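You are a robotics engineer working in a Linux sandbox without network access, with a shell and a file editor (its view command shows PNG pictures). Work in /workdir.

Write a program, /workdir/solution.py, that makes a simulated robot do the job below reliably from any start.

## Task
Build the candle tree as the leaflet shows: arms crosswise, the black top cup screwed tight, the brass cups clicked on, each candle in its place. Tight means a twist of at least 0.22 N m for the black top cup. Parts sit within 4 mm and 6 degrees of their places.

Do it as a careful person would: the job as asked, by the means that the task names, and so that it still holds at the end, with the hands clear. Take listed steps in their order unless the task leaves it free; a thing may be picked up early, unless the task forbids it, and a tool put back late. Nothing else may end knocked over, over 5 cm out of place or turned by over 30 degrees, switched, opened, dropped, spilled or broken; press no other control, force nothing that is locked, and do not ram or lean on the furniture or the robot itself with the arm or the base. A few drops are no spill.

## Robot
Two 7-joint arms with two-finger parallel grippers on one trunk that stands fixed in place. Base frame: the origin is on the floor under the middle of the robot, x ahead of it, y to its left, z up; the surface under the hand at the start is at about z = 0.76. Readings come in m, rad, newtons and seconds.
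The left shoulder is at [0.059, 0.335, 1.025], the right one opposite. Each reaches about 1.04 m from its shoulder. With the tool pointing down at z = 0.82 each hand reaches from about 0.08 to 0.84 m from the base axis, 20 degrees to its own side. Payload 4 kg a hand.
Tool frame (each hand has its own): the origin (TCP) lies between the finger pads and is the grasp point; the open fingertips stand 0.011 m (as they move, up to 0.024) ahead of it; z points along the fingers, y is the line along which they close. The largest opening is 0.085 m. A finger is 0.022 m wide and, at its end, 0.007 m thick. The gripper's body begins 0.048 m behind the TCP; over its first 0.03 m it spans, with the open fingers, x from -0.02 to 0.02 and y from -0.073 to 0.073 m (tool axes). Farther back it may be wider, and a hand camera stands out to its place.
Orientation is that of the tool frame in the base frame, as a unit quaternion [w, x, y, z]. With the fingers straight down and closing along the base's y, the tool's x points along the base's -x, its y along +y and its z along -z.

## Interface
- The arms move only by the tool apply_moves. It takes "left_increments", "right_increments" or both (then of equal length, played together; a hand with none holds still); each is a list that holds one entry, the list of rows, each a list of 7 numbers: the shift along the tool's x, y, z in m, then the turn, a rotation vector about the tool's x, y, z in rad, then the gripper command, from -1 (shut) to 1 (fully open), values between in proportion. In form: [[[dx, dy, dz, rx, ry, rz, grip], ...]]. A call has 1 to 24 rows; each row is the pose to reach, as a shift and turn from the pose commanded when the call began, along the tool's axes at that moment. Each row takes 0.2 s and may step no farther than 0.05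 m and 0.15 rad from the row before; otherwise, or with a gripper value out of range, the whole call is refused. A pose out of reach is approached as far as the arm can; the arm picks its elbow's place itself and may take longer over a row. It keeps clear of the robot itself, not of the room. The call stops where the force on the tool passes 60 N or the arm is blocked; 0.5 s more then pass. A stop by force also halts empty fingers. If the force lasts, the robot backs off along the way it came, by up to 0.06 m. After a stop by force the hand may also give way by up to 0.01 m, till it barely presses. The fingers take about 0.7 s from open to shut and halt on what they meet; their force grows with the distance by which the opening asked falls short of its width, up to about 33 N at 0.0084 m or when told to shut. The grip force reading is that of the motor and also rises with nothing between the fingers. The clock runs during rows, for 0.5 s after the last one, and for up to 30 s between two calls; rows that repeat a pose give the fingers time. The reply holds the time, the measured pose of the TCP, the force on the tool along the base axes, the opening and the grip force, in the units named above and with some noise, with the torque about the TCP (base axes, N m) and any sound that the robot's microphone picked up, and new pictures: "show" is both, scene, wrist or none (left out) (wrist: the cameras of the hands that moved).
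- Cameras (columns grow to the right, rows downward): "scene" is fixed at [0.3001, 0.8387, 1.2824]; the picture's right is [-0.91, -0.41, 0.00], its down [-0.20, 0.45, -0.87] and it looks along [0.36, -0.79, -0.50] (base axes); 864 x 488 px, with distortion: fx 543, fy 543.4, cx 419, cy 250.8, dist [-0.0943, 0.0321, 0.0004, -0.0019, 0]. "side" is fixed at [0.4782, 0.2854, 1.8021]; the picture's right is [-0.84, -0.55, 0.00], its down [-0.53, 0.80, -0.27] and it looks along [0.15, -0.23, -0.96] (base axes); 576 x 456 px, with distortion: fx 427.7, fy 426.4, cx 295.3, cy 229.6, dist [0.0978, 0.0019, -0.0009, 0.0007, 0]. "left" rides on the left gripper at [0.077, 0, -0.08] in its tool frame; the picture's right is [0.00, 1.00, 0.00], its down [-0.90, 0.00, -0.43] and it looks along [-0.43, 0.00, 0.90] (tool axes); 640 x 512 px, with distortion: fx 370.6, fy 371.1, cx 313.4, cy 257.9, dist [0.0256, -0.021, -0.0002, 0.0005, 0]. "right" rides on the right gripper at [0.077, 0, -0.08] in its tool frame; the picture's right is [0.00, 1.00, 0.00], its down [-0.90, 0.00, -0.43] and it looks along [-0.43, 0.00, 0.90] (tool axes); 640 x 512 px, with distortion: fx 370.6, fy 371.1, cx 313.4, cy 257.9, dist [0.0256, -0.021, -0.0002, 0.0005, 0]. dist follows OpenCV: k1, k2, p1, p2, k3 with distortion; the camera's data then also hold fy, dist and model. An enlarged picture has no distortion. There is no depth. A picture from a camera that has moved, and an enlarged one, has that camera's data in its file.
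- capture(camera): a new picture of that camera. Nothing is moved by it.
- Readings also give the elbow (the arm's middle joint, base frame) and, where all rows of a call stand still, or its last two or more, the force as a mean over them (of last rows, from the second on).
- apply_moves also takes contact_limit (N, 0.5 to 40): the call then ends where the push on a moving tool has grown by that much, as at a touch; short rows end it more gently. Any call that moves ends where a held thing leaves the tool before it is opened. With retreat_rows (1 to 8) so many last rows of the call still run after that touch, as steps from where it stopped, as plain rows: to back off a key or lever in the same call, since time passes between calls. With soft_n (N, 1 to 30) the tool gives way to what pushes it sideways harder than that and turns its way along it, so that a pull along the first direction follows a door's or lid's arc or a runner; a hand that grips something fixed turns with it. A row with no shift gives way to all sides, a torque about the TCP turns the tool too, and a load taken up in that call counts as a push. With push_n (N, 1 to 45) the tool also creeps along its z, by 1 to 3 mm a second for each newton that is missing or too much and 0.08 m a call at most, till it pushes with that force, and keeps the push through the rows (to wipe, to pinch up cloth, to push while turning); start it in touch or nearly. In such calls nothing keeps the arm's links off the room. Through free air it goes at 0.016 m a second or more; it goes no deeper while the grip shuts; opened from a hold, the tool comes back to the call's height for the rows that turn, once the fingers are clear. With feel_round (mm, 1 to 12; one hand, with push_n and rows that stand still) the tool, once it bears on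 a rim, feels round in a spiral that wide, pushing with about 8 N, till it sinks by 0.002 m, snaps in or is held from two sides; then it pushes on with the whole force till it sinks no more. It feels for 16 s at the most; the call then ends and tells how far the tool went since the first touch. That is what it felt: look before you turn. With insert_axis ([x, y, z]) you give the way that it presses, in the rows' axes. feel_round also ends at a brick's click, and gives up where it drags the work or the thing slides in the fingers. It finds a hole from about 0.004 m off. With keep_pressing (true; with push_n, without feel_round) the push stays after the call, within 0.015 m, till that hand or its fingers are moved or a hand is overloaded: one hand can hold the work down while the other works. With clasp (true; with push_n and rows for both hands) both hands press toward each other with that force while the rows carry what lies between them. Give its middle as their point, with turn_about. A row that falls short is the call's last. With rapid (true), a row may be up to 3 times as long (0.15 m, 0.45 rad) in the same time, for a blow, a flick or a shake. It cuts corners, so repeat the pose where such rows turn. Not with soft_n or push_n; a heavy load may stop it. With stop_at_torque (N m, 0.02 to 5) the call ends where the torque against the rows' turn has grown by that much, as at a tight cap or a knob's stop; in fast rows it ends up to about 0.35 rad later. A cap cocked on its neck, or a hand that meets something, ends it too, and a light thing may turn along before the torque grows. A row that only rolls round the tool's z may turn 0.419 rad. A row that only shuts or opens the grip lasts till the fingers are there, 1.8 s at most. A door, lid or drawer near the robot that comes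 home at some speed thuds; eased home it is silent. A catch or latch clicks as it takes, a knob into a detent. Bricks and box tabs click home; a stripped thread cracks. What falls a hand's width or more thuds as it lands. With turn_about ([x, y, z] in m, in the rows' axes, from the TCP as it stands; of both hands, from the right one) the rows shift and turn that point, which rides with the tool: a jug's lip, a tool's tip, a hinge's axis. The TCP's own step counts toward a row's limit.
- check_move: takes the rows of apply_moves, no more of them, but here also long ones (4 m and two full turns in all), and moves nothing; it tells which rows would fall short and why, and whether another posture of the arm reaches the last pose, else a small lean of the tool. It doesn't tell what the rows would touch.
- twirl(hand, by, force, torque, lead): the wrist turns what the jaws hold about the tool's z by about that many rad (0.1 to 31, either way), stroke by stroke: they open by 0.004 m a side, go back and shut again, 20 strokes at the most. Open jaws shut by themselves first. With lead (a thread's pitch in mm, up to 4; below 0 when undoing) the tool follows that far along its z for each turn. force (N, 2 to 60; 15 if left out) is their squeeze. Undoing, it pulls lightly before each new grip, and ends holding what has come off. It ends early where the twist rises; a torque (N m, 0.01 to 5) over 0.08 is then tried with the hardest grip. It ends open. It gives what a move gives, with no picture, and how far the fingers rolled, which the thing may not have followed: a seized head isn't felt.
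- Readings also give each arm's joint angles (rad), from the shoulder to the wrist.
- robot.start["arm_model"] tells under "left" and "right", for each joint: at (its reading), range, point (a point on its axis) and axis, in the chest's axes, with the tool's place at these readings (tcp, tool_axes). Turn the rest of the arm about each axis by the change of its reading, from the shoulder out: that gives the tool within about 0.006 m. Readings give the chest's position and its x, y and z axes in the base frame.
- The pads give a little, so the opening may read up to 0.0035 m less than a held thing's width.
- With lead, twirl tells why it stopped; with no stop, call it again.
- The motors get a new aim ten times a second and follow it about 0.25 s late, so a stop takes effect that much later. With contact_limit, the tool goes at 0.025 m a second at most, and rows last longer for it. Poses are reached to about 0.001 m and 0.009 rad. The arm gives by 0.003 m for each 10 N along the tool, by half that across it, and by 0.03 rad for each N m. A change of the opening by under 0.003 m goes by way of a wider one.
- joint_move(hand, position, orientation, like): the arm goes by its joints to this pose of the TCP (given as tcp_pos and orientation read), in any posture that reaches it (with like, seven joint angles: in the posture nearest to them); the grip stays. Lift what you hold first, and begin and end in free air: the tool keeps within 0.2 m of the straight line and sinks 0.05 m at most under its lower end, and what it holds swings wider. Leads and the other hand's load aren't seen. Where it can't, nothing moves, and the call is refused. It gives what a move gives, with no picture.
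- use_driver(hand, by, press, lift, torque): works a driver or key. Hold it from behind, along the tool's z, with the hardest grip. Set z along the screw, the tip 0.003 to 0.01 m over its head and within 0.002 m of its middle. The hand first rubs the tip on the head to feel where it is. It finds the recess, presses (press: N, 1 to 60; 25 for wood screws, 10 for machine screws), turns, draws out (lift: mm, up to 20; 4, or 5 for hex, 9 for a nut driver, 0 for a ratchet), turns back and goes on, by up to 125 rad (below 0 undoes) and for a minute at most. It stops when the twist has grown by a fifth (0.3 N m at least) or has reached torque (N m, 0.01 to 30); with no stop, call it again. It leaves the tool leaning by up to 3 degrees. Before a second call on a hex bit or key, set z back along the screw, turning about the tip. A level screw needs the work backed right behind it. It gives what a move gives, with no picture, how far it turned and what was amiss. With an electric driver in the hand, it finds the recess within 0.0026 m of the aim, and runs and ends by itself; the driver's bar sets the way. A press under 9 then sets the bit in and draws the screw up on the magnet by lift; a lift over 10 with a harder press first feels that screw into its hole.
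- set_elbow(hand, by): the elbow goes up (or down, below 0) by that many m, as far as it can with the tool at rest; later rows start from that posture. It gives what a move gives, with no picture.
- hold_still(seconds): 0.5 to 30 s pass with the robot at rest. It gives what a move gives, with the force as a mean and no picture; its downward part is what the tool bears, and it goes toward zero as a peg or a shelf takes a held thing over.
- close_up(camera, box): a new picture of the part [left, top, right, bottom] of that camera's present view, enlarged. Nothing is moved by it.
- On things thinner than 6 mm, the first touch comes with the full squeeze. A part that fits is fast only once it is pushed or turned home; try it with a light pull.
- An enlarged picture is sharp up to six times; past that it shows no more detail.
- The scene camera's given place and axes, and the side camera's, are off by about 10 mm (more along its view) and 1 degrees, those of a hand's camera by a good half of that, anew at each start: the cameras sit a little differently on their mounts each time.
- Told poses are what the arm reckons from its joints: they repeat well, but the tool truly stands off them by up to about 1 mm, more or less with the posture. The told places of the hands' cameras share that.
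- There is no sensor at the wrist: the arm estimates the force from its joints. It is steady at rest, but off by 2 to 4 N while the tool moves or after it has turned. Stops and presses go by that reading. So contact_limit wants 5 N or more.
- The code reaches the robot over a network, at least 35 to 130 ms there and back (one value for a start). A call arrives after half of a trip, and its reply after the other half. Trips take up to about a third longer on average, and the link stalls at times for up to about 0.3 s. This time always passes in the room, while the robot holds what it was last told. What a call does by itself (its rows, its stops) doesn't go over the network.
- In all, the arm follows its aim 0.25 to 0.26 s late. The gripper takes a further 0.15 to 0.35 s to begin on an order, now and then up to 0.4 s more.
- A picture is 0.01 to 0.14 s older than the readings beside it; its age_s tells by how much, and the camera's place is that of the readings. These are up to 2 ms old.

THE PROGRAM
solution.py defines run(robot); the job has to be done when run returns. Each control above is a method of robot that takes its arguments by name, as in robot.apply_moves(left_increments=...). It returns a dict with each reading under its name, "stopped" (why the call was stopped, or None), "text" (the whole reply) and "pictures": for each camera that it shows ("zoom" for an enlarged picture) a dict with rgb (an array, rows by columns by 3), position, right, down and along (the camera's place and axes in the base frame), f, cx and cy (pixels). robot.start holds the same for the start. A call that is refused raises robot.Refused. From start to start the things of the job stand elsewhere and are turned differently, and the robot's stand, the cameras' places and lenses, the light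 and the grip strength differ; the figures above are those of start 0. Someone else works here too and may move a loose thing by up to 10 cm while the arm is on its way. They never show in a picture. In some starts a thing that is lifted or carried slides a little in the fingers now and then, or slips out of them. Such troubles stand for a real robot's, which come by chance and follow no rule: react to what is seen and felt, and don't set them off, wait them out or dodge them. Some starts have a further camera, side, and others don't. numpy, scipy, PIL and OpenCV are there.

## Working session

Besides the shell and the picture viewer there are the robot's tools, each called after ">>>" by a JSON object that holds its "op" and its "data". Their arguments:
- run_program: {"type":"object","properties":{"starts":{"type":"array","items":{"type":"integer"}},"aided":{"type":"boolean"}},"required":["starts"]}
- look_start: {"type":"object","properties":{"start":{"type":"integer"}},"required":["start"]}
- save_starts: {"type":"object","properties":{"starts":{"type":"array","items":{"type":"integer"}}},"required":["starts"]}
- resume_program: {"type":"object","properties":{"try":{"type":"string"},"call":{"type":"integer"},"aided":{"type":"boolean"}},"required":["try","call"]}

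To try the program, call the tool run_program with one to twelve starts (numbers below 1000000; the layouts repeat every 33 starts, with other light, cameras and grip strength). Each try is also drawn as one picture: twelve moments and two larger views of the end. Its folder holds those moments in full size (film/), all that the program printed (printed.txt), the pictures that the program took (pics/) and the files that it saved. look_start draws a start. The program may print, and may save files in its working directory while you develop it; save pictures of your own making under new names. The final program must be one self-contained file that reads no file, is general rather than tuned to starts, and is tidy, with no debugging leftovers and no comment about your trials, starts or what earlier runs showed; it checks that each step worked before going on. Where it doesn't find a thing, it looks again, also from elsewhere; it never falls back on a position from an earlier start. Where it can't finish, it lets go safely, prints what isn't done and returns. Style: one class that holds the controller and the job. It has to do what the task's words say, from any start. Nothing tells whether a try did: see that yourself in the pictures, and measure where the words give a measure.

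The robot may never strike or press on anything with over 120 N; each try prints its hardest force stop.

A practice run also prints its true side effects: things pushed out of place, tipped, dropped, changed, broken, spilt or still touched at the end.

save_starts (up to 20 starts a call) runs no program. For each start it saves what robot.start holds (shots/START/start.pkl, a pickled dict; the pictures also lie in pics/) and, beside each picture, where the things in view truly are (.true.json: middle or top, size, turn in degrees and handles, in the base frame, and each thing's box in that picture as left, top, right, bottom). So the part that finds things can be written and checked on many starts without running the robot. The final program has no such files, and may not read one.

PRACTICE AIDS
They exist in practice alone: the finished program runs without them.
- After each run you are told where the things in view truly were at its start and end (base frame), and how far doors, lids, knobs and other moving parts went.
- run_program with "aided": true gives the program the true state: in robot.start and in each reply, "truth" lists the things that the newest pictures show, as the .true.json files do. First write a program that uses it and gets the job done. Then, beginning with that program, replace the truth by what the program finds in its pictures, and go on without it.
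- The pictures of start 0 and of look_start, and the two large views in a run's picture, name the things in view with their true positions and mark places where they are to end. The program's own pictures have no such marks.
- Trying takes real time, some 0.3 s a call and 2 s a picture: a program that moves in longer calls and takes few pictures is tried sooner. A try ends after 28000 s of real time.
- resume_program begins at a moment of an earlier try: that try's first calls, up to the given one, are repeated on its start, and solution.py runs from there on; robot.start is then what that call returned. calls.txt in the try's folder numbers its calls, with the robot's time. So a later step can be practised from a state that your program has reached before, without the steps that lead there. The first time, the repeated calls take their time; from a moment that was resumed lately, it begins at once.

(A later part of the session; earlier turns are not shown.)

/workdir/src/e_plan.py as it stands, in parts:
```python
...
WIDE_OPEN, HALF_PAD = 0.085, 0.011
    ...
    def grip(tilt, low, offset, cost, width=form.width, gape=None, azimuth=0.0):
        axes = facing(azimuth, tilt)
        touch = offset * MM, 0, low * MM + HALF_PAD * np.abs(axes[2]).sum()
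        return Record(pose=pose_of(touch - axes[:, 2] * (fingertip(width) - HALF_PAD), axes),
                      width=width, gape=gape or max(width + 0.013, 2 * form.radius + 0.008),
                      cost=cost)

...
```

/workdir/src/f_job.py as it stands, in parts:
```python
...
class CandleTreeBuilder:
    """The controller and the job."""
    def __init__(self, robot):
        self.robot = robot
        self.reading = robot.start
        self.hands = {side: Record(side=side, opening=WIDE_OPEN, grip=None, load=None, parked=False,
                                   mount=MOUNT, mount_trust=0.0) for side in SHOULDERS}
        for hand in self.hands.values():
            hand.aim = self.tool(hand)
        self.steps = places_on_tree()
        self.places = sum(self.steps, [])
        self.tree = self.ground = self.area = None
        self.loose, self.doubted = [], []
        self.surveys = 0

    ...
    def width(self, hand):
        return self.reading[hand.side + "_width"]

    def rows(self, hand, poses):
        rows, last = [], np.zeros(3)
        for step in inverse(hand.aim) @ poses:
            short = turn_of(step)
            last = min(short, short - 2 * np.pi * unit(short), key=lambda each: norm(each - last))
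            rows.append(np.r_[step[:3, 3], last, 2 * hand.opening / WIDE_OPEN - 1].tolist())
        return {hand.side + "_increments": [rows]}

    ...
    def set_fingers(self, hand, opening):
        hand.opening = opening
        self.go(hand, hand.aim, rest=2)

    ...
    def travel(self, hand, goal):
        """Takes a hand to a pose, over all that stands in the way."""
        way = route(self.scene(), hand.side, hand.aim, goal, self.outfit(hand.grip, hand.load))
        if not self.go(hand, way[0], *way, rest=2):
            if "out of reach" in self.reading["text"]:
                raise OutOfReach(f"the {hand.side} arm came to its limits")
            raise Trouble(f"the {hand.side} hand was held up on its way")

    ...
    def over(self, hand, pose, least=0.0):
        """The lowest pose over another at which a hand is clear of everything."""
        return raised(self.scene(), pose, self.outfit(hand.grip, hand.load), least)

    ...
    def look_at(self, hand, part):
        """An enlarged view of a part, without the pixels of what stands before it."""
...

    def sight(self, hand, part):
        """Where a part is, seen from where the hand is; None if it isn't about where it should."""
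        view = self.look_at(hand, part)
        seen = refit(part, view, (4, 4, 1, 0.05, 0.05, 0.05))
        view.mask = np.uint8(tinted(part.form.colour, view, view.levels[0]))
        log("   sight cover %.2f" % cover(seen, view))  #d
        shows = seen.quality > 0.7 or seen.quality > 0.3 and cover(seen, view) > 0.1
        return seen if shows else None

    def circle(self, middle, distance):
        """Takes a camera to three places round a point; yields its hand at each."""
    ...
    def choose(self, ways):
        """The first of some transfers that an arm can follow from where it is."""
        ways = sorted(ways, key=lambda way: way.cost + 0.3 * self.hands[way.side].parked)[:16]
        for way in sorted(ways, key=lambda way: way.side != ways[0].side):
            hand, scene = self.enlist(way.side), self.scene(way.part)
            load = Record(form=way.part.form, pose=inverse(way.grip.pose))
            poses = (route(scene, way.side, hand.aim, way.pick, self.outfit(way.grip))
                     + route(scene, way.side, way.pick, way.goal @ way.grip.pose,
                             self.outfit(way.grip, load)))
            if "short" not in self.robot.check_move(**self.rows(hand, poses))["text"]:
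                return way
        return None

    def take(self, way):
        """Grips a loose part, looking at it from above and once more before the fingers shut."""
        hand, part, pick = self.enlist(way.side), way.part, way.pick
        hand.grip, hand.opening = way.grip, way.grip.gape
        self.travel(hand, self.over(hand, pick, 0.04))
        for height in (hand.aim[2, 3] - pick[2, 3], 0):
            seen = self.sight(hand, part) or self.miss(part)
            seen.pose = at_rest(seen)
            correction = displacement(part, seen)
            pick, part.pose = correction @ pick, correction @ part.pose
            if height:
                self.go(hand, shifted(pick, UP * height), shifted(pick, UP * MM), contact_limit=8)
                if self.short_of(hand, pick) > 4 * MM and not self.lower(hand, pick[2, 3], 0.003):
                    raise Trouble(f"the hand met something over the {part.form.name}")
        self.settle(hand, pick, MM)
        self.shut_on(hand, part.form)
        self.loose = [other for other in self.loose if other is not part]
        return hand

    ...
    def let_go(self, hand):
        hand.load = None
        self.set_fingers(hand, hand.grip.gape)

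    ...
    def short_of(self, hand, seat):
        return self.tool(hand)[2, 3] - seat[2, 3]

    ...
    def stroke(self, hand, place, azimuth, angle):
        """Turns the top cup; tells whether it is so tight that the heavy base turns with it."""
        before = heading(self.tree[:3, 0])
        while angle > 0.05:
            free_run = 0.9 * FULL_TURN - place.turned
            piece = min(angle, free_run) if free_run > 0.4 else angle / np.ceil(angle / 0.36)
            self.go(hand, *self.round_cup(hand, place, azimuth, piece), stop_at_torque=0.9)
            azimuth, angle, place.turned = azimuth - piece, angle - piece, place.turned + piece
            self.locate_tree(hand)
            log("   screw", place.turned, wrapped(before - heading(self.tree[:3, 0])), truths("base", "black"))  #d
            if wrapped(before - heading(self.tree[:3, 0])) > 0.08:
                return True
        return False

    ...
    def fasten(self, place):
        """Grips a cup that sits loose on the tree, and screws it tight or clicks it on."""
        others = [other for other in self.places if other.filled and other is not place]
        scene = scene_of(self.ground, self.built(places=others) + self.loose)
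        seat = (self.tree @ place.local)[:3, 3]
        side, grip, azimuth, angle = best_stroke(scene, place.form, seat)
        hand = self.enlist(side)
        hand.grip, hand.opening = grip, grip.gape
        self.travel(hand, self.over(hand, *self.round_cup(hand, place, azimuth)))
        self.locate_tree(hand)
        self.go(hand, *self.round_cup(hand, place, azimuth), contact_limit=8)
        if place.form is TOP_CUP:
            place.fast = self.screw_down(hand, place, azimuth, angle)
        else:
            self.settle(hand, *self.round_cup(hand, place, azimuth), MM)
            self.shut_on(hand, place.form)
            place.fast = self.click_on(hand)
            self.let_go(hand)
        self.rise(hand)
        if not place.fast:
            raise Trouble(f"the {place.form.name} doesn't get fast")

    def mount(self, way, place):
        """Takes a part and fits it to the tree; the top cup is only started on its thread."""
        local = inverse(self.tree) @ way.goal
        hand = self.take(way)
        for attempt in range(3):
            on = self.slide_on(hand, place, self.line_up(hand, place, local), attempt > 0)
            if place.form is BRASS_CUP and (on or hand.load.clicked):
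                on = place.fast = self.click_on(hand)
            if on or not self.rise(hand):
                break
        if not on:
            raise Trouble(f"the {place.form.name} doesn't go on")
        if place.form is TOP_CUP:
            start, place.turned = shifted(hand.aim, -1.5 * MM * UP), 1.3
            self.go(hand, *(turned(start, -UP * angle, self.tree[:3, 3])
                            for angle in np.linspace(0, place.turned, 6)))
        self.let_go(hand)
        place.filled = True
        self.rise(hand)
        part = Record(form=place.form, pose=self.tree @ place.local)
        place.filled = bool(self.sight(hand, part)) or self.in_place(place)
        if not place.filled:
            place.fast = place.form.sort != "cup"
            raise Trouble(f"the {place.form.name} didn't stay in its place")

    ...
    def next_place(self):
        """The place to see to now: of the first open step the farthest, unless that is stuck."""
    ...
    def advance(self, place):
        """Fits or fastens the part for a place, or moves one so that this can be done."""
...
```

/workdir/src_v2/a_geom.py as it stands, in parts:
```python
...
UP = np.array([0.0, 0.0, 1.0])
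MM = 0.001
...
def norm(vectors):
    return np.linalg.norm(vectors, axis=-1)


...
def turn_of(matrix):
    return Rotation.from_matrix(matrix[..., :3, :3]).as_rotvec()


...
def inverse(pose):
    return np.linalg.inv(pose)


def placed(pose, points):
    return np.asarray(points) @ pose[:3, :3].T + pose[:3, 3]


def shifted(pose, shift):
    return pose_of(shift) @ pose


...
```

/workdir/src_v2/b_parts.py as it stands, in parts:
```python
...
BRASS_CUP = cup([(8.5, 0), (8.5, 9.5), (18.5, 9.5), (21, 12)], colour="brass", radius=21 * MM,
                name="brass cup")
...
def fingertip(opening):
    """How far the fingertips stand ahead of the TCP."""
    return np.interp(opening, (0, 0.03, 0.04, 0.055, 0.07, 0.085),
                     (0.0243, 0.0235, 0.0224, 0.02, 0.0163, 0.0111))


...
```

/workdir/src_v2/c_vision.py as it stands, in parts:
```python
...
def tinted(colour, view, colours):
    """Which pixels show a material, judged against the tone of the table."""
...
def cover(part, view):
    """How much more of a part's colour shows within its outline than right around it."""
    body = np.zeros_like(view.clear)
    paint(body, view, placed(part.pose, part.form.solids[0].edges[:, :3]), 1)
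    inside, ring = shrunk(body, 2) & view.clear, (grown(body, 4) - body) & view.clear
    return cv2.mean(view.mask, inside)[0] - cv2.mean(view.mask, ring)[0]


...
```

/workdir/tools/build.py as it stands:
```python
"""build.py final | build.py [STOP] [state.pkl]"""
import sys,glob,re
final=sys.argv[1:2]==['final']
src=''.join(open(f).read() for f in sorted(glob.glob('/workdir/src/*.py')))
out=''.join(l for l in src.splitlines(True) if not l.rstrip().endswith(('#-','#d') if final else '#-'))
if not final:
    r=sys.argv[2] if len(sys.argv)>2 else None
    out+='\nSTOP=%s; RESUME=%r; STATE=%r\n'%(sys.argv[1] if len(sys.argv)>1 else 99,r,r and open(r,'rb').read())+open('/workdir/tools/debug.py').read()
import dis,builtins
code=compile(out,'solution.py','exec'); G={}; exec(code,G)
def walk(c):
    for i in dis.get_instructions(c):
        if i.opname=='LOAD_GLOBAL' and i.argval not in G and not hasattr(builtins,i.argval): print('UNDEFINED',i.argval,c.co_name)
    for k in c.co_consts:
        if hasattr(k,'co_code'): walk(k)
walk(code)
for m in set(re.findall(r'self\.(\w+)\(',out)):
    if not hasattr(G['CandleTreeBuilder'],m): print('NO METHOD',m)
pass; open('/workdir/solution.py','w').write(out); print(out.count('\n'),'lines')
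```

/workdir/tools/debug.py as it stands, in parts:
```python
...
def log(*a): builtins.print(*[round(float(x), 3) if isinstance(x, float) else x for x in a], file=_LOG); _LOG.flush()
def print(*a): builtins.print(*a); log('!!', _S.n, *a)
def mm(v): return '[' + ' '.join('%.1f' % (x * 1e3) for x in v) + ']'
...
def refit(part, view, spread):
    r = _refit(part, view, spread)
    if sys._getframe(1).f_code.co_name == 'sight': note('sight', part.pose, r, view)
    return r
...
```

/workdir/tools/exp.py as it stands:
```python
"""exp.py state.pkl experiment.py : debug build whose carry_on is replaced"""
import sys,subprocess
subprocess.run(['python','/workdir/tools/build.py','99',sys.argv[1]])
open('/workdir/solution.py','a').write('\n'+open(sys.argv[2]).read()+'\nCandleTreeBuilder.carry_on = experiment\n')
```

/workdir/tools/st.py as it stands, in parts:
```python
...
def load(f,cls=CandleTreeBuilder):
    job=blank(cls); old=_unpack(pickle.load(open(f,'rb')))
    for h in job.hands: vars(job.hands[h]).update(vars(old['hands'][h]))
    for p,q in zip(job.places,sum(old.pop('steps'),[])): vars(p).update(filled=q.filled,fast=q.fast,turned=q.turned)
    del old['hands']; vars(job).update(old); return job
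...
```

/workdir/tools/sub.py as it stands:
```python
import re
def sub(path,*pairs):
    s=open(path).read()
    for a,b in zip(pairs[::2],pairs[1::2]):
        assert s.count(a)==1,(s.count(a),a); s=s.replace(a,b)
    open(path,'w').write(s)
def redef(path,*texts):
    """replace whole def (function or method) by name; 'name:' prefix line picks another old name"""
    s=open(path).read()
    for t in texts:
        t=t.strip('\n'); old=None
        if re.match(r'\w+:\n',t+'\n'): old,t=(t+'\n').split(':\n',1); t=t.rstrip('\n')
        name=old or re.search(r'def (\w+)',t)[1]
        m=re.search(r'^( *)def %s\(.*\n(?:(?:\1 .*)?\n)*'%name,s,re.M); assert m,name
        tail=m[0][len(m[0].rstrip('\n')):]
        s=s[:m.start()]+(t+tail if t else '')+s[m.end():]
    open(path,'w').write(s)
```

```bash
cd /workdir && sed -n "354,373p;388,404p;420,436p" runs/027_start69/log.txt | cut -c1-170; python - <<'E'
import json,glob
d=json.load(open(glob.glob('/workdir/shots/0/pics/*scene*.true.json')[0]))
for t in (d if isinstance(d,list) else d.get('things',d)):
    if 'brass' in str(t) or 'long' in str(t): print(t)
E
```

```text
   #303 fit locate_tree tree q0.58 moved [-0.1 -0.1 0.3] [-0. -0.  0.] err [-0.0 0.4 0.6] tilt 0/0 dyaw -0.6
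      #304 543s l travel 12 [710.5 311.4 884.3] F [-0.7 -1.4 -0.7] Tz 0.14 w27.6 q [-0.1  0.7  0.1  1.6 -0.8  0.5  1.2]
   #305 fit look_in_hand brass cup q0.87 moved [0.1 0.0 -0.1] [-0.   0.1 -0. ] err [-0.3 -0.2 -0.3] tilt 0/0
      #306 544s l settle 2 [709.7 312.0 875.3] F [-0.3 -1.4 -0.5] Tz 0.16 w27.6
      #307 545s l settle 1 [711.0 311.3 875.3] F [-0.4 -1.3 -0.9] Tz 0.01 w27.6
      #308 547s l lower 7 [711.0 310.8 868.3] F [0.6 0.5 0.8] Tz 0.08 w26.8 stopped in row 7 (left hand): the force on the tool changed by as much as was asked; the comma
 slide_on brass cup True [0.4 -0.8 4.1]
      #309 548s l click_on 2 [710.9 310.8 868.3] F [-0.7  0.5  3.4] Tz 0.11 w26.8
      #310 549s l click_on 2 [710.9 310.8 868.3] F [-0.8  0.3  4.8] Tz 0.1 w26.8
      #311 550s l click_on 2 [710.9 310.8 868.1] F [-2.   0.5  7.2] Tz 0.13 w26.8
      #312 551s l click_on 2 [711.0 311.1 867.7] F [-2.5  0.   8.1] Tz 0.17 w26.8
      #313 552s l click_on 2 [711.0 311.1 867.2] F [-3.1 -0.1  9.4] Tz 0.14 w26.8
      #314 553s l click_on 2 [711.0 311.2 864.1] F [-2.9  0.2  7. ] Tz 0.13 w26.8 heard: snap
      #315 555s l click_on 2 [711.0 311.1 864.0] F [-0.7  0.8 -2. ] Tz 0.08 w26.8
 click_on True
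      #316 557s l set_fingers 3 [711.1 311.1 864.9] F [ 0.   0.4 -0.9] Tz 0.04 w50.4
      #317 559s l rise 3 [711.5 311.7 901.3] F [-0.4  0.1 -0.5] Tz -0.02 w49.9
   #318 fit sight brass cup q0.72 moved [0.6 -0.6 0.1] [2.7 3.5 0. ] err [0.4 -0.5 -0.3] tilt 4/5
   sight cover 0.94
== #318 559s real 1259s filled 8
   #331 fit locate_tree tree q0.69 moved [-0.2 0.3 -0.1] [0.4 0.  0. ] err [-0.0 0.5 0.5] tilt 0/0 dyaw -0.6
   #332 fit locate_tree tree q0.60 moved [0.2 0.3 0.4] [ 0.  -0.  -0.1] err [0.2 0.9 0.9] tilt 0/0 dyaw -0.7
      #333 580s l travel 12 [714.9 111.8 883.3] F [-0.3 -1.3 -1.9] Tz -0.01 w27.6 q [ 0.9  0.9  0.9  1.4 -0.6  0.7 -0.3]
   #334 fit look_in_hand brass cup q0.77 moved [0.0 -0.0 -0.0] [0. 0. 0.] err [0.7 0.5 0.1] tilt 0/0
      #335 581s l settle 2 [714.8 111.9 874.1] F [-0.6 -1.3 -2.2] Tz -0.11 w27.6
      #336 583s l lower 7 [715.2 111.3 867.1] F [-1.1 -1.1  6. ] Tz 0.06 w27.6
 slide_on brass cup True [0.5 -0.3 4.0]
      #337 584s l click_on 2 [715.2 111.3 866.8] F [-1.3 -0.7  6.8] Tz 0.03 w27.6
      #338 585s l click_on 2 [715.1 111.3 865.9] F [-2.1 -0.5  7.9] Tz 0.06 w27.6
      #339 586s l click_on 2 [715.4 111.4 865.5] F [-1.6 -0.6  9.1] Tz 0.03 w27.6
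      #340 587s l click_on 2 [715.3 111.2 862.5] F [-0.2 -0.9  6.3] Tz 0.1 w27.6 heard: snap
      #341 588s l click_on 2 [715.3 111.2 862.5] F [ 3.1 -1.7 -0.6] Tz 0.04 w27.6
 click_on True
      #342 590s l set_fingers 3 [714.8 112.1 862.0] F [ 1.2  1.1 -0.3] Tz -0.05 w49.9
      #343 591s l rise 3 [714.4 111.6 900.9] F [ 0.5  0.2 -0.2] Tz 0.04 w49.9
   #344 fit sight brass cup q0.67 moved [0.5 -0.6 -0.2] [-1.8  1.6  0. ] err [-0.1 -0.2 0.7] tilt 2/3
   sight cover 0.92
   #357 fit look_in_hand brass cup q0.70 moved [0.0 -0.0 -0.0] [-0. -0. -0.] err [0.6 -0.0 0.7] tilt 0/0
      #358 612s l settle 2 [651.0 207.5 918.5] F [-1.5  0.5 -1.5] Tz -0.21 w27.6
      #359 613s l settle 1 [651.0 207.5 918.7] F [-1.3  0.6 -1.4] Tz -0.25 w27.6
      #360 614s l settle 1 [650.2 206.2 919.7] F [-2.2  0.3 -1.7] Tz -0.12 w27.6
      #361 614s l settle 1 [651.2 206.4 919.2] F [-2.7 -0.1 -2.2] Tz -0.01 w27.6
      #362 615s l settle 1 [650.1 206.2 919.1] F [-2.4 -0.4 -2.8] Tz -0.1 w27.6
      #363 617s l lower 7 [651.0 206.6 912.7] F [ 2.  -0.3 -0.4] Tz 0.08 w27.1 stopped in row 6 (left hand): the force on the tool changed by as much as was asked; the co
 slide_on brass cup True [0.3 -0.0 4.5]
      #364 618s l click_on 2 [650.8 206.5 912.6] F [2.7 0.6 2.3] Tz 0.15 w27.1
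      #365 619s l click_on 2 [650.7 206.4 912.6] F [1.  0.4 5.4] Tz 0.13 w27.1
      #366 620s l click_on 2 [650.7 206.4 911.9] F [0.6 0.4 8.2] Tz 0.04 w27.1
      #367 621s l click_on 2 [650.6 206.4 911.8] F [ 2.5 -0.4  8.2] Tz 0.13 w27.1
      #368 622s l click_on 2 [650.8 206.4 908.4] F [3.2 0.1 7.6] Tz -0.01 w27.1 heard: snap
      #369 623s l click_on 2 [651.0 206.3 908.4] F [3.1 0.3 2. ] Tz 0.08 w27.1
 click_on True
      #370 625s l set_fingers 3 [650.1 206.4 909.2] F [1.5 0.8 0.6] Tz -0.01 w50.4
      #371 626s l rise 3 [649.8 206.4 945.9] F [1.6 0.9 3. ] Tz -0.14 w50.4
{'name': 'long wooden arm', 'centre': [0.696, 0.472, 0.776], 'size': [0.224, 0.028, 0.018], 'yaw': 178.0, 'tilt': 41, 'foot_top_z': [0.76, 0.792], 'box': [174, 372, 322, 451]}
{'name': 'brass candle cup', 'centre': [0.572, -0.118, 0.784], 'size': [0.042, 0.042, 0.03], 'yaw': -132.0, 'tilt': 0, 'foot_top_z': [0.769, 0.799], 'box': [476, 215, 497, 233]}
{'name': 'brass candle cup', 'centre': [0.563, 0.043, 0.775], 'size': [0.042, 0.042, 0.03], 'yaw': -19.0, 'tilt': 0, 'foot_top_z': [0.76, 0.79], 'box': [450, 256, 474, 278]}
{'name': 'brass candle cup', 'centre': [0.718, -0.311, 0.775], 'size': [0.042, 0.042, 0.03], 'yaw': 102.0, 'tilt': 0, 'foot_top_z': [0.76, 0.79], 'box': [444, 176, 461, 190]}
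{'name': 'brass candle cup', 'centre': [0.72, -0.198, 0.784], 'size': [0.042, 0.042, 0.03], 'yaw': -90.0, 'tilt': 0, 'foot_top_z': [0.769, 0.799], 'box': [424, 188, 443, 205]}
```

```bash
cd /workdir && python - <<'E'
import glob,re,collections
C=collections.Counter();K=collections.Counter();S=collections.Counter()
for f in sorted(glob.glob('runs/0[12]*/log.txt')):
    t=open(f).read()
    for l in t.split('\n'):
        if l.startswith('TRUTH'):
            for n,x in re.findall(r'(\w+) \[[^\]]*\] y\S+ t(\d+);',l):
                (C if n=='brass' else K)[(n if n!='brass' else '',int(x))]+=1
    for blk in t.split('\n take ')[1:]:
        blk=blk.split('\n==')[0]
        if blk.startswith('brass') and 'click_on True' in blk:
            s=re.findall(r'fit sight brass.*tilt (\d+)/(\d+)',blk.split('click_on True')[1])
            if s:S[int(s[0][1])]+=1
print(sorted(C.items()));print(sorted(K.items()));print(sorted(S.items()))
E
L=$(grep -n "take white candle" runs/027_start69/log.txt | tail -1 | cut -d: -f1); sed -n "$((L)),$((L+30))p" runs/027_start69/log.txt | cut -c1-170
```

```text
[(('', 0), 57), (('', 1), 25), (('', 2), 9), (('', 3), 4), (('', 4), 1)]
[(('black', 0), 25), (('candle', 0), 26), (('green', 0), 25), (('green', 1), 12), (('green', 2), 4), (('green', 3), 4), (('long', 0), 25), (('red', 0), 22), (('round', 0), 24), (('round', 180), 1), (('short', 0), 25), (('slim', 0), 15), (('slim', 180), 10), (('white', 0), 30), (('white', 1), 12), (('white', 2), 3), (('white', 4), 1)]
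[(0, 46), (1, 33), (2, 13), (3, 12), (4, 2), (5, 4)]
 take white candle [624.7 59.9 770.2] lean 90 left cost 4.7 tilt -1.25 [20.1 0.0 49.9] twist -1.1>-1.8 to [659.6 208.6 880.2]
      #485 837s l travel 19 [624.8 71.5 886.9] F [-0.4 -0.9 -0.1] Tz 0.23 w33.6 q [ 0.   0.9 -0.5  1.2  0.1  1.   1.2]
   #486 fit sight white candle q0.95 moved [0.3 0.4 -0.1] [-0.1 -0.2 -0. ] err [-0.1 0.3 0.1] tilt 90/90
   sight cover 0.98
      #487 842s l take 5 [624.7 72.0 791.1] F [ 0.   0.9 -0.2] Tz 0.12 w33.6
   #488 fit sight white candle q0.87 moved [-0.2 -0.2 -0.3] [0.2 0.1 0. ] err [-0.2 0.1 -0.1] tilt 90/90
   sight cover 0.90
      #489 843s l settle 2 [624.7 72.2 790.4] F [ 0.4  0.7 -0.4] Tz 0.04 w33.6
      #490 845s l set_fingers 3 [624.7 72.2 790.4] F [ 0.3  0.8 -0.1] Tz 0.06 w20.4
      #491 850s l travel 21 [648.0 186.8 970.2] F [ 0.4 -1.  -0.8] Tz -0.07 w20.4 q [0.8 1.  0.2 1.2 1.1 1.5 0.9]
   #492 fit look_in_hand white candle q0.50 moved [-0.1 0.0 0.3] [ 0.  -0.1 -0.2] err [0.8 -0.3 0.5] tilt 0/0
   #493 fit locate_tree tree q0.45 moved [-0.4 -0.7 0.6] [-0.1  0.   0.3] err [0.1 -0.6 0.8] tilt 0/0 dyaw -0.2
   #494 fit locate_tree tree q0.22 moved [0.9 1.4 -0.3] [-0.   0.   0.3] err [1.0 0.8 0.5] tilt 0/0 dyaw 0.0
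      #495 857s l travel 12 [649.4 189.6 961.0] F [-0.7 -1.  -1.3] Tz -0.16 w20.4 q [0.8 1.  0.2 1.2 1.1 1.5 0.9]
   #496 fit look_in_hand white candle q0.54 moved [0.1 0.0 0.2] [-0.  -0.7 -0. ] err [0.2 0.7 0.1] tilt 1/0
      #497 858s l settle 2 [649.5 189.4 951.5] F [ 0.4 -1.1 -0.1] Tz -0.08 w20.4
      #498 862s l lower 12 [649.8 189.5 931.7] F [ 0.   1.3 -0.1] Tz 0.06 w20.4
 slide_on white candle True [0.3 0.1 0.6]
      #499 863s l set_fingers 3 [649.8 189.2 931.6] F [ 0.7 -0.2  0.3] Tz 0.15 w33.1
      #500 865s l rise 5 [649.1 189.3 997.8] F [ 0.7  0.1 -0.8] Tz 0.12 w33.1
   #501 fit sight white candle q0.82 moved [-0.2 -1.8 -0.1] [ 3.4  0.  -0.1] err [-0.0 -0.4 0.9] tilt 3/4
   sight cover 0.35
== #501 865s real 1857s filled 15
      #502 868s l travel 13 [661.0 270.9 1023.1] F [ 0.  -0.2  0.9] Tz 0.19 w84.8 q [0.5 0.5 0.1 1.5 0.7 0.9 0.3]
      #503 872s l travel 13 [671.7 345.4 1036.7] F [-0.5  0.1  0.1] Tz 0.04 w84.8 q [-0.1  0.4 -0.   1.4 -0.1  0.9  0.3]
   #504 fit locate_tree tree q0.55 moved [0.6 1.3 -0.9] [-0.1 -0.  -0.3] err [0.7 0.5 -0.2] tilt 0/0 dyaw -0.5
   #505 fit sight green candle q0.76 moved [2.0 0.3 0.1] [-0.6  2.1  0.3] err [1.1 0.7 0.1] tilt 2/2
   sight cover 0.58
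   #506 fit sight green candle q0.51 moved [1.4 -0.9 -0.0] [-0.1  0.8  0. ] err [0.7 -1.4 -0.0] tilt 1/2
   sight cover 0.87
   #507 fit sight white candle q0.51 moved [-0.2 -3.1 0.2] [ 3.4 -0.3  0.1] err [0.5 -0.3 0.2] tilt 3/4
```

```bash
cd /workdir && cp -r src src_v3 && python - <<'E'
import sys; sys.path.insert(0,'tools')
from sub import *
p='src/f_job.py'
redef(p,'''
    def sight(self, hand, part):
        """Where a part is, seen from where the hand is; None if it isn't about where it should."""
        view = self.look_at(hand, part)
        spread = (0.3, 0.002, 0.002, 0.02) if part.form.sort == "arm" else (1, 0.05, 0.05, 0.05)
        seen = refit(part, view, (4, 4, *spread))
        view.mask = np.uint8(tinted(part.form.colour, view, view.levels[0]))
        log("   sight cover %.2f" % cover(seen, view))  #d
        return seen if seen.quality + 0.5 * max(cover(seen, view), 0) > 0.42 else None
''')
sub(p,'angle / np.ceil(angle / 0.36)','angle / np.ceil(angle / 0.3)')
E
cat > exp/e2.py <<'E'
def tl(s, tag):
    T = [t for t in (s.reading.get('truth') or []) if 'brass' in t['name'] and abs(t['centre'][1]-0.308)<0.02]
    h = s.hands['left']
    builtins.print(tag, mm(s.tool(h)[:3,3]), mm(h.aim[:3,3]-s.tool(h)[:3,3]), np.degrees(turn_of(s.tool(h)@inverse(h.aim))).round(1), s.reading['left_contact_force'], s.width(h), [(t['centre'], t['tilt']) for t in T], 'snap' * ('snap' in s.reading['text']))
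_go = CandleTreeBuilder.go
def go(s, *a, **k):
    r = _go(s, *a, **k); tl(s, sys._getframe(1).f_code.co_name); return r
CandleTreeBuilder.go = go
def experiment(s):
    for h in s.hands.values(): h.aim = s.tool(h)
    place = s.next_place()
    _rise = CandleTreeBuilder.rise
    def rise(s, h):
        s.set_fingers(h, 0.033)
        tool = s.tool(h)
        c = min((placed(tool, (x, 0, fingertip(0.033))) for x in (-HALF_PAD, HALF_PAD)), key=lambda p: p[2])
        seat = (s.tree @ place.local)[:3, 3]
        builtins.print('corner', mm(c - seat))
        s.go(h, shifted(tool, seat + 0.012 * UP - c))
        for _ in range(5):
            s.go(h, shifted(h.aim, -1.5 * MM * UP))
            if s.reading['left_contact_force'][2] > 8: break
        return _rise(s, h)
    CandleTreeBuilder.rise = rise
    s.advance(place)
E
python tools/exp.py runs/027_start69/state0292.pkl exp/e2.py; grep -n "^29[0-3]\b" runs/027_start69/calls.txt | cut -c1-150; head -3 runs/027_start69/calls.txt | cut -c1-200
```

```text
1891 lines
290:290 523.9 s apply_moves
291:291 525.2 s apply_moves
292:292 525.3 s close_up
293:293 526.0 s check_move
1 5.0 s apply_moves
2 9.6 s apply_moves
3 12.7 s apply_moves
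```

>>> {"op": "resume_program", "data": {"try": "027_start69", "call": 292, "aided": true}}

```text
start 69: the program ran to its end; ended at 565 s after 34 calls; force stops 0; side effects: none; picture: runs/028_start69/film.png
truly, at the start (base frame, m): candle tree base middle [0.721, 0.211, 0.831], turned 98.0 degrees; wide green bead middle [0.666, 0.359, 0.784], turned 1.0 degrees; round red bead middle [0.613, 0.587, 0.778], turned -44.0 degrees; slim white bead middle [0.756, 0.371, 0.782], turned -73.0 degrees; long wooden arm middle [0.541, 0.352, 0.769], turned 92.0 degrees; short wooden arm middle [0.713, 0.446, 0.786], turned 2.0 degrees; green taper candle middle [0.661, -0.229, 0.77], turned 163.0 degrees; green taper candle middle [0.6, -0.237, 0.77], turned -4.0 degrees; white taper candle middle [0.616, -0.117, 0.807], turned -158.0 degrees; white taper candle middle [0.625, 0.06, 0.77], turned -179.0 degrees; red taper candle middle [0.738, -0.156, 0.807], turned -169.0 degrees; black top cup middle [0.738, -0.093, 0.784], turned 89.0 degrees; brass candle cup middle [0.577, 0.008, 0.784], turned -118.0 degrees; brass candle cup middle [0.688, -0.257, 0.775], turned 171.0 degrees; brass candle cup middle [0.557, 0.138, 0.775], turned 98.0 degrees; brass candle cup middle [0.544, -0.088, 0.775], turned 130.0 degrees
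truly, at the end (base frame, m): candle tree base middle [0.719, 0.21, 0.831], turned 92.0 degrees; wide green bead middle [0.719, 0.21, 0.797], turned -29.0 degrees; round red bead middle [0.719, 0.21, 0.84], turned -80.0 degrees; slim white bead middle [0.719, 0.211, 0.881], turned -92.0 degrees; long wooden arm middle [0.719, 0.21, 0.821], turned -89.0 degrees; short wooden arm middle [0.719, 0.21, 0.867], turned 1.0 degrees; green taper candle middle [0.661, -0.229, 0.77], turned 163.0 degrees; green taper candle middle [0.6, -0.237, 0.77], turned -4.0 degrees; white taper candle middle [0.616, -0.117, 0.807], turned -158.0 degrees; white taper candle middle [0.625, 0.06, 0.77], turned -179.0 degrees; red taper candle middle [0.738, -0.156, 0.807], turned -169.0 degrees; black top cup middle [0.719, 0.21, 0.909], turned 118.0 degrees; brass candle cup middle [0.779, 0.211, 0.884], turned -93.0 degrees; brass candle cup middle [0.688, -0.257, 0.775], turned 171.0 degrees; brass candle cup middle [0.716, 0.308, 0.837], turned 119.0 degrees; brass candle cup middle [0.544, -0.088, 0.775], turned 130.0 degrees
 -1.3] 0.0496 [] 
settle [553.7 143.6 800.4] [-0.7 -0.6 -0.1] [ 0.2 -0.2  0.2] [0.2, -0.5, -1.7] 0.0496 [] 
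set_fingers [553.8 143.5 800.5] [-0.8 -0.5 -0.2] [ 0.2 -0.2  0.1] [0.2, -0.3, -1.8] 0.0276 [] 
travel [676.1 331.1 890.3] [-0.4 0.1 -0.4] [ 0.3 -0.2 -0. ] [-0.4, -2.2, -1.9] 0.0276 [] 
travel [710.6 311.4 883.7] [-0.1 -0.1 -1.2] [ 0.1 -0.1  0.2] [0.3, -0.9, -1.3] 0.0276 [([0.716, 0.308, 0.858], 0)] 
settle [710.4 311.4 873.9] [0.1 -0.1 -0.5] [-0.1 -0.1  0.1] [0.6, -2.1, -1.1] 0.0276 [([0.716, 0.308, 0.849], 0)] 
lower [710.9 311.1 867.0] [0.0 0.0 0.0] [-0.2 -0.2  0.2] [0.3, 0.2, 1.1] 0.0271 [([0.716, 0.308, 0.842], 1)] 
click_on [710.8 311.1 867.0] [0.1 0.0 -1.5] [-0.  -0.2  0.2] [-0.2, 0.2, 2.9] 0.0271 [([0.716, 0.308, 0.842], 1)] 
click_on [710.8 311.1 867.0] [0.1 0.0 -3.0] [-0.1 -0.3  0.3] [-0.9, 0.4, 5.6] 0.0271 [([0.716, 0.308, 0.842], 1)] 
click_on [710.8 311.1 866.8] [0.1 0.0 -4.3] [-0.1 -0.3  0.3] [-1.1, 0.3, 6.5] 0.0271 [([0.716, 0.308, 0.841], 1)] 
click_on [710.7 310.8 866.2] [0.2 0.3 -5.2] [-0.2 -0.4  0.1] [-1.3, 0.0, 7.3] 0.0271 [([0.717, 0.308, 0.841], 2)] 
click_on [711.4 310.4 865.5] [-0.5 0.7 -6.0] [-0.2 -0.4  0.1] [-1.5, -0.7, 8.3] 0.0271 [([0.717, 0.307, 0.841], 4)] 
click_on [711.3 310.4 862.5] [-0.4 0.7 -4.5] [-0.2 -0.4  0.1] [-0.9, -0.2, 5.8] 0.0271 [([0.717, 0.307, 0.838], 4)] snap
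click_on [711.3 310.4 862.4] [-0.4 0.7 0.1] [-0.2 -0.2  0.1] [1.6, -1.3, -0.1] 0.0271 [([0.717, 0.307, 0.838], 4)] 
set_fingers [711.3 311.3 862.6] [-0.4 -0.2 -0.1] [-0.2 -0.2  0.1] [0.3, 0.7, -1.5] 0.0504 [([0.717, 0.307, 0.838], 4)] 
set_fingers [711.3 311.3 862.6] [-0.4 -0.2 -0.1] [-0.2 -0.2  0.1] [0.3, 0.7, -1.6] 0.0331 [([0.717, 0.307, 0.838], 4)] 
corner [-2.5 1.8 15.1]
rise [714.2 310.0 859.8] [-0.4 -0.5 -0.3] [-0.  -0.1  0. ] [0.0, 0.8, -0.5] 0.0331 [([0.717, 0.308, 0.837], 4)] 
rise [714.1 310.0 859.7] [-0.3 -0.5 -1.7] [-0.1 -0.2  0. ] [-0.9, 1.0, 1.9] 0.0331 [([0.717, 0.308, 0.837], 4)] 
rise [714.2 310.1 859.6] [-0.4 -0.6 -3.1] [-0.1 -0.2  0. ] [-1.6, 1.3, 3.2] 0.0331 [([0.717, 0.308, 0.837], 4)] 
rise [714.2 310.1 859.5] [-0.4 -0.6 -4.5] [-0.1 -0.2  0. ] [-2.2, 1.1, 6.0] 0.0336 [([0.717, 0.308, 0.837], 4)] 
rise [714.3 310.1 859.4] [-0.5 -0.6 -5.9] [-0.1 -0.2  0. ] [-2.7, 1.0, 7.7] 0.0336 [([0.717, 0.308, 0.837], 4)] 
rise [713.8 310.4 859.0] [0.0 -0.9 -7.0] [-0.1 -0.2  0. ] [-3.7, 1.4, 9.2] 0.0336 [([0.717, 0.308, 0.837], 1)] 
rise [713.7 310.1 899.9] [0.1 -0.6 0.1] [-0.1 -0.2  0. ] [-1.0, 0.8, -1.5] 0.0331 [([0.716, 0.308, 0.837], 0)]
```

```bash
cd /workdir && python - <<'E'
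import sys; sys.path.insert(0,'tools')
from sub import *
p='src/f_job.py'
redef(p,'''click_on:
    def press(self, hand, force):
        """Presses up to a force or a click, by steps too small to tip the tree; then eases off."""
        for _ in range(10):
            if hand.load and hand.load.clicked or self.push(hand) > force:
                break
            self.go(hand, shifted(hand.aim, -1.5 * MM * UP))
        self.go(hand, shifted(hand.aim, UP * self.short_of(hand, hand.aim)))

    def click_on(self, hand):
        """Presses the held brass cup home; tells whether its click was heard."""
        self.press(hand, 14)
        return hand.load.clicked

    def level(self, hand, place):
        """Presses a brass cup flat on its arm, with a fingertip on either side of its plate."""
        self.set_fingers(hand, BRASS_CUP.width + 5 * MM)
        lowest = np.clip(-0.1 * hand.aim[2, 0], -HALF_PAD, HALF_PAD), 0, fingertip(hand.opening)
        plate = placed(self.tree @ place.local, 0.012 * UP)
        self.go(hand, shifted(hand.aim, plate - placed(hand.aim, lowest)))
        self.press(hand, 10)
        self.let_go(hand)
''')
sub(p,'''    def rows(self, hand, poses):''','''    def push(self, hand):
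        return self.reading[hand.side + "_contact_force"][2]

    def rows(self, hand, poses):''',
'''            place.fast = self.click_on(hand)
            self.let_go(hand)
        self.rise(hand)''','''            place.fast = self.click_on(hand)
            self.let_go(hand)
            self.level(hand, place)
        self.rise(hand)''',
'''        place.filled = True
        self.rise(hand)
''','''        place.filled = True
        if place.form is BRASS_CUP:
            self.level(hand, place)
        self.rise(hand)
''',
'''        """The first of some transfers that an arm can follow from where it is."""
        ways = sorted(ways, key=lambda way: way.cost + 0.3 * self.hands[way.side].parked)[:16]
''','''        """The best transfer that an arm can follow from where it is; a failed pick comes later."""
        def cost(way):
            again = sum(norm((pick - way.pick) @ (0, 0, -0.05, 1)) < 0.012 for pick in self.tried)
            return way.cost + 0.3 * self.hands[way.side].parked + 1.5 * again

        ways = sorted(ways, key=cost)[:16]
''',
'self.loose, self.doubted = [], []','self.loose, self.doubted, self.tried = [], [], []',
'''        hand.grip, hand.opening = way.grip, way.grip.gape
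        self.travel(hand, self.over(hand, pick, 0.04))''','''        hand.grip, hand.opening = way.grip, way.grip.gape
        self.tried.append(pick)
        self.travel(hand, self.over(hand, pick, 0.04))''')
E
python tools/build.py
```

```text
1916 lines
```

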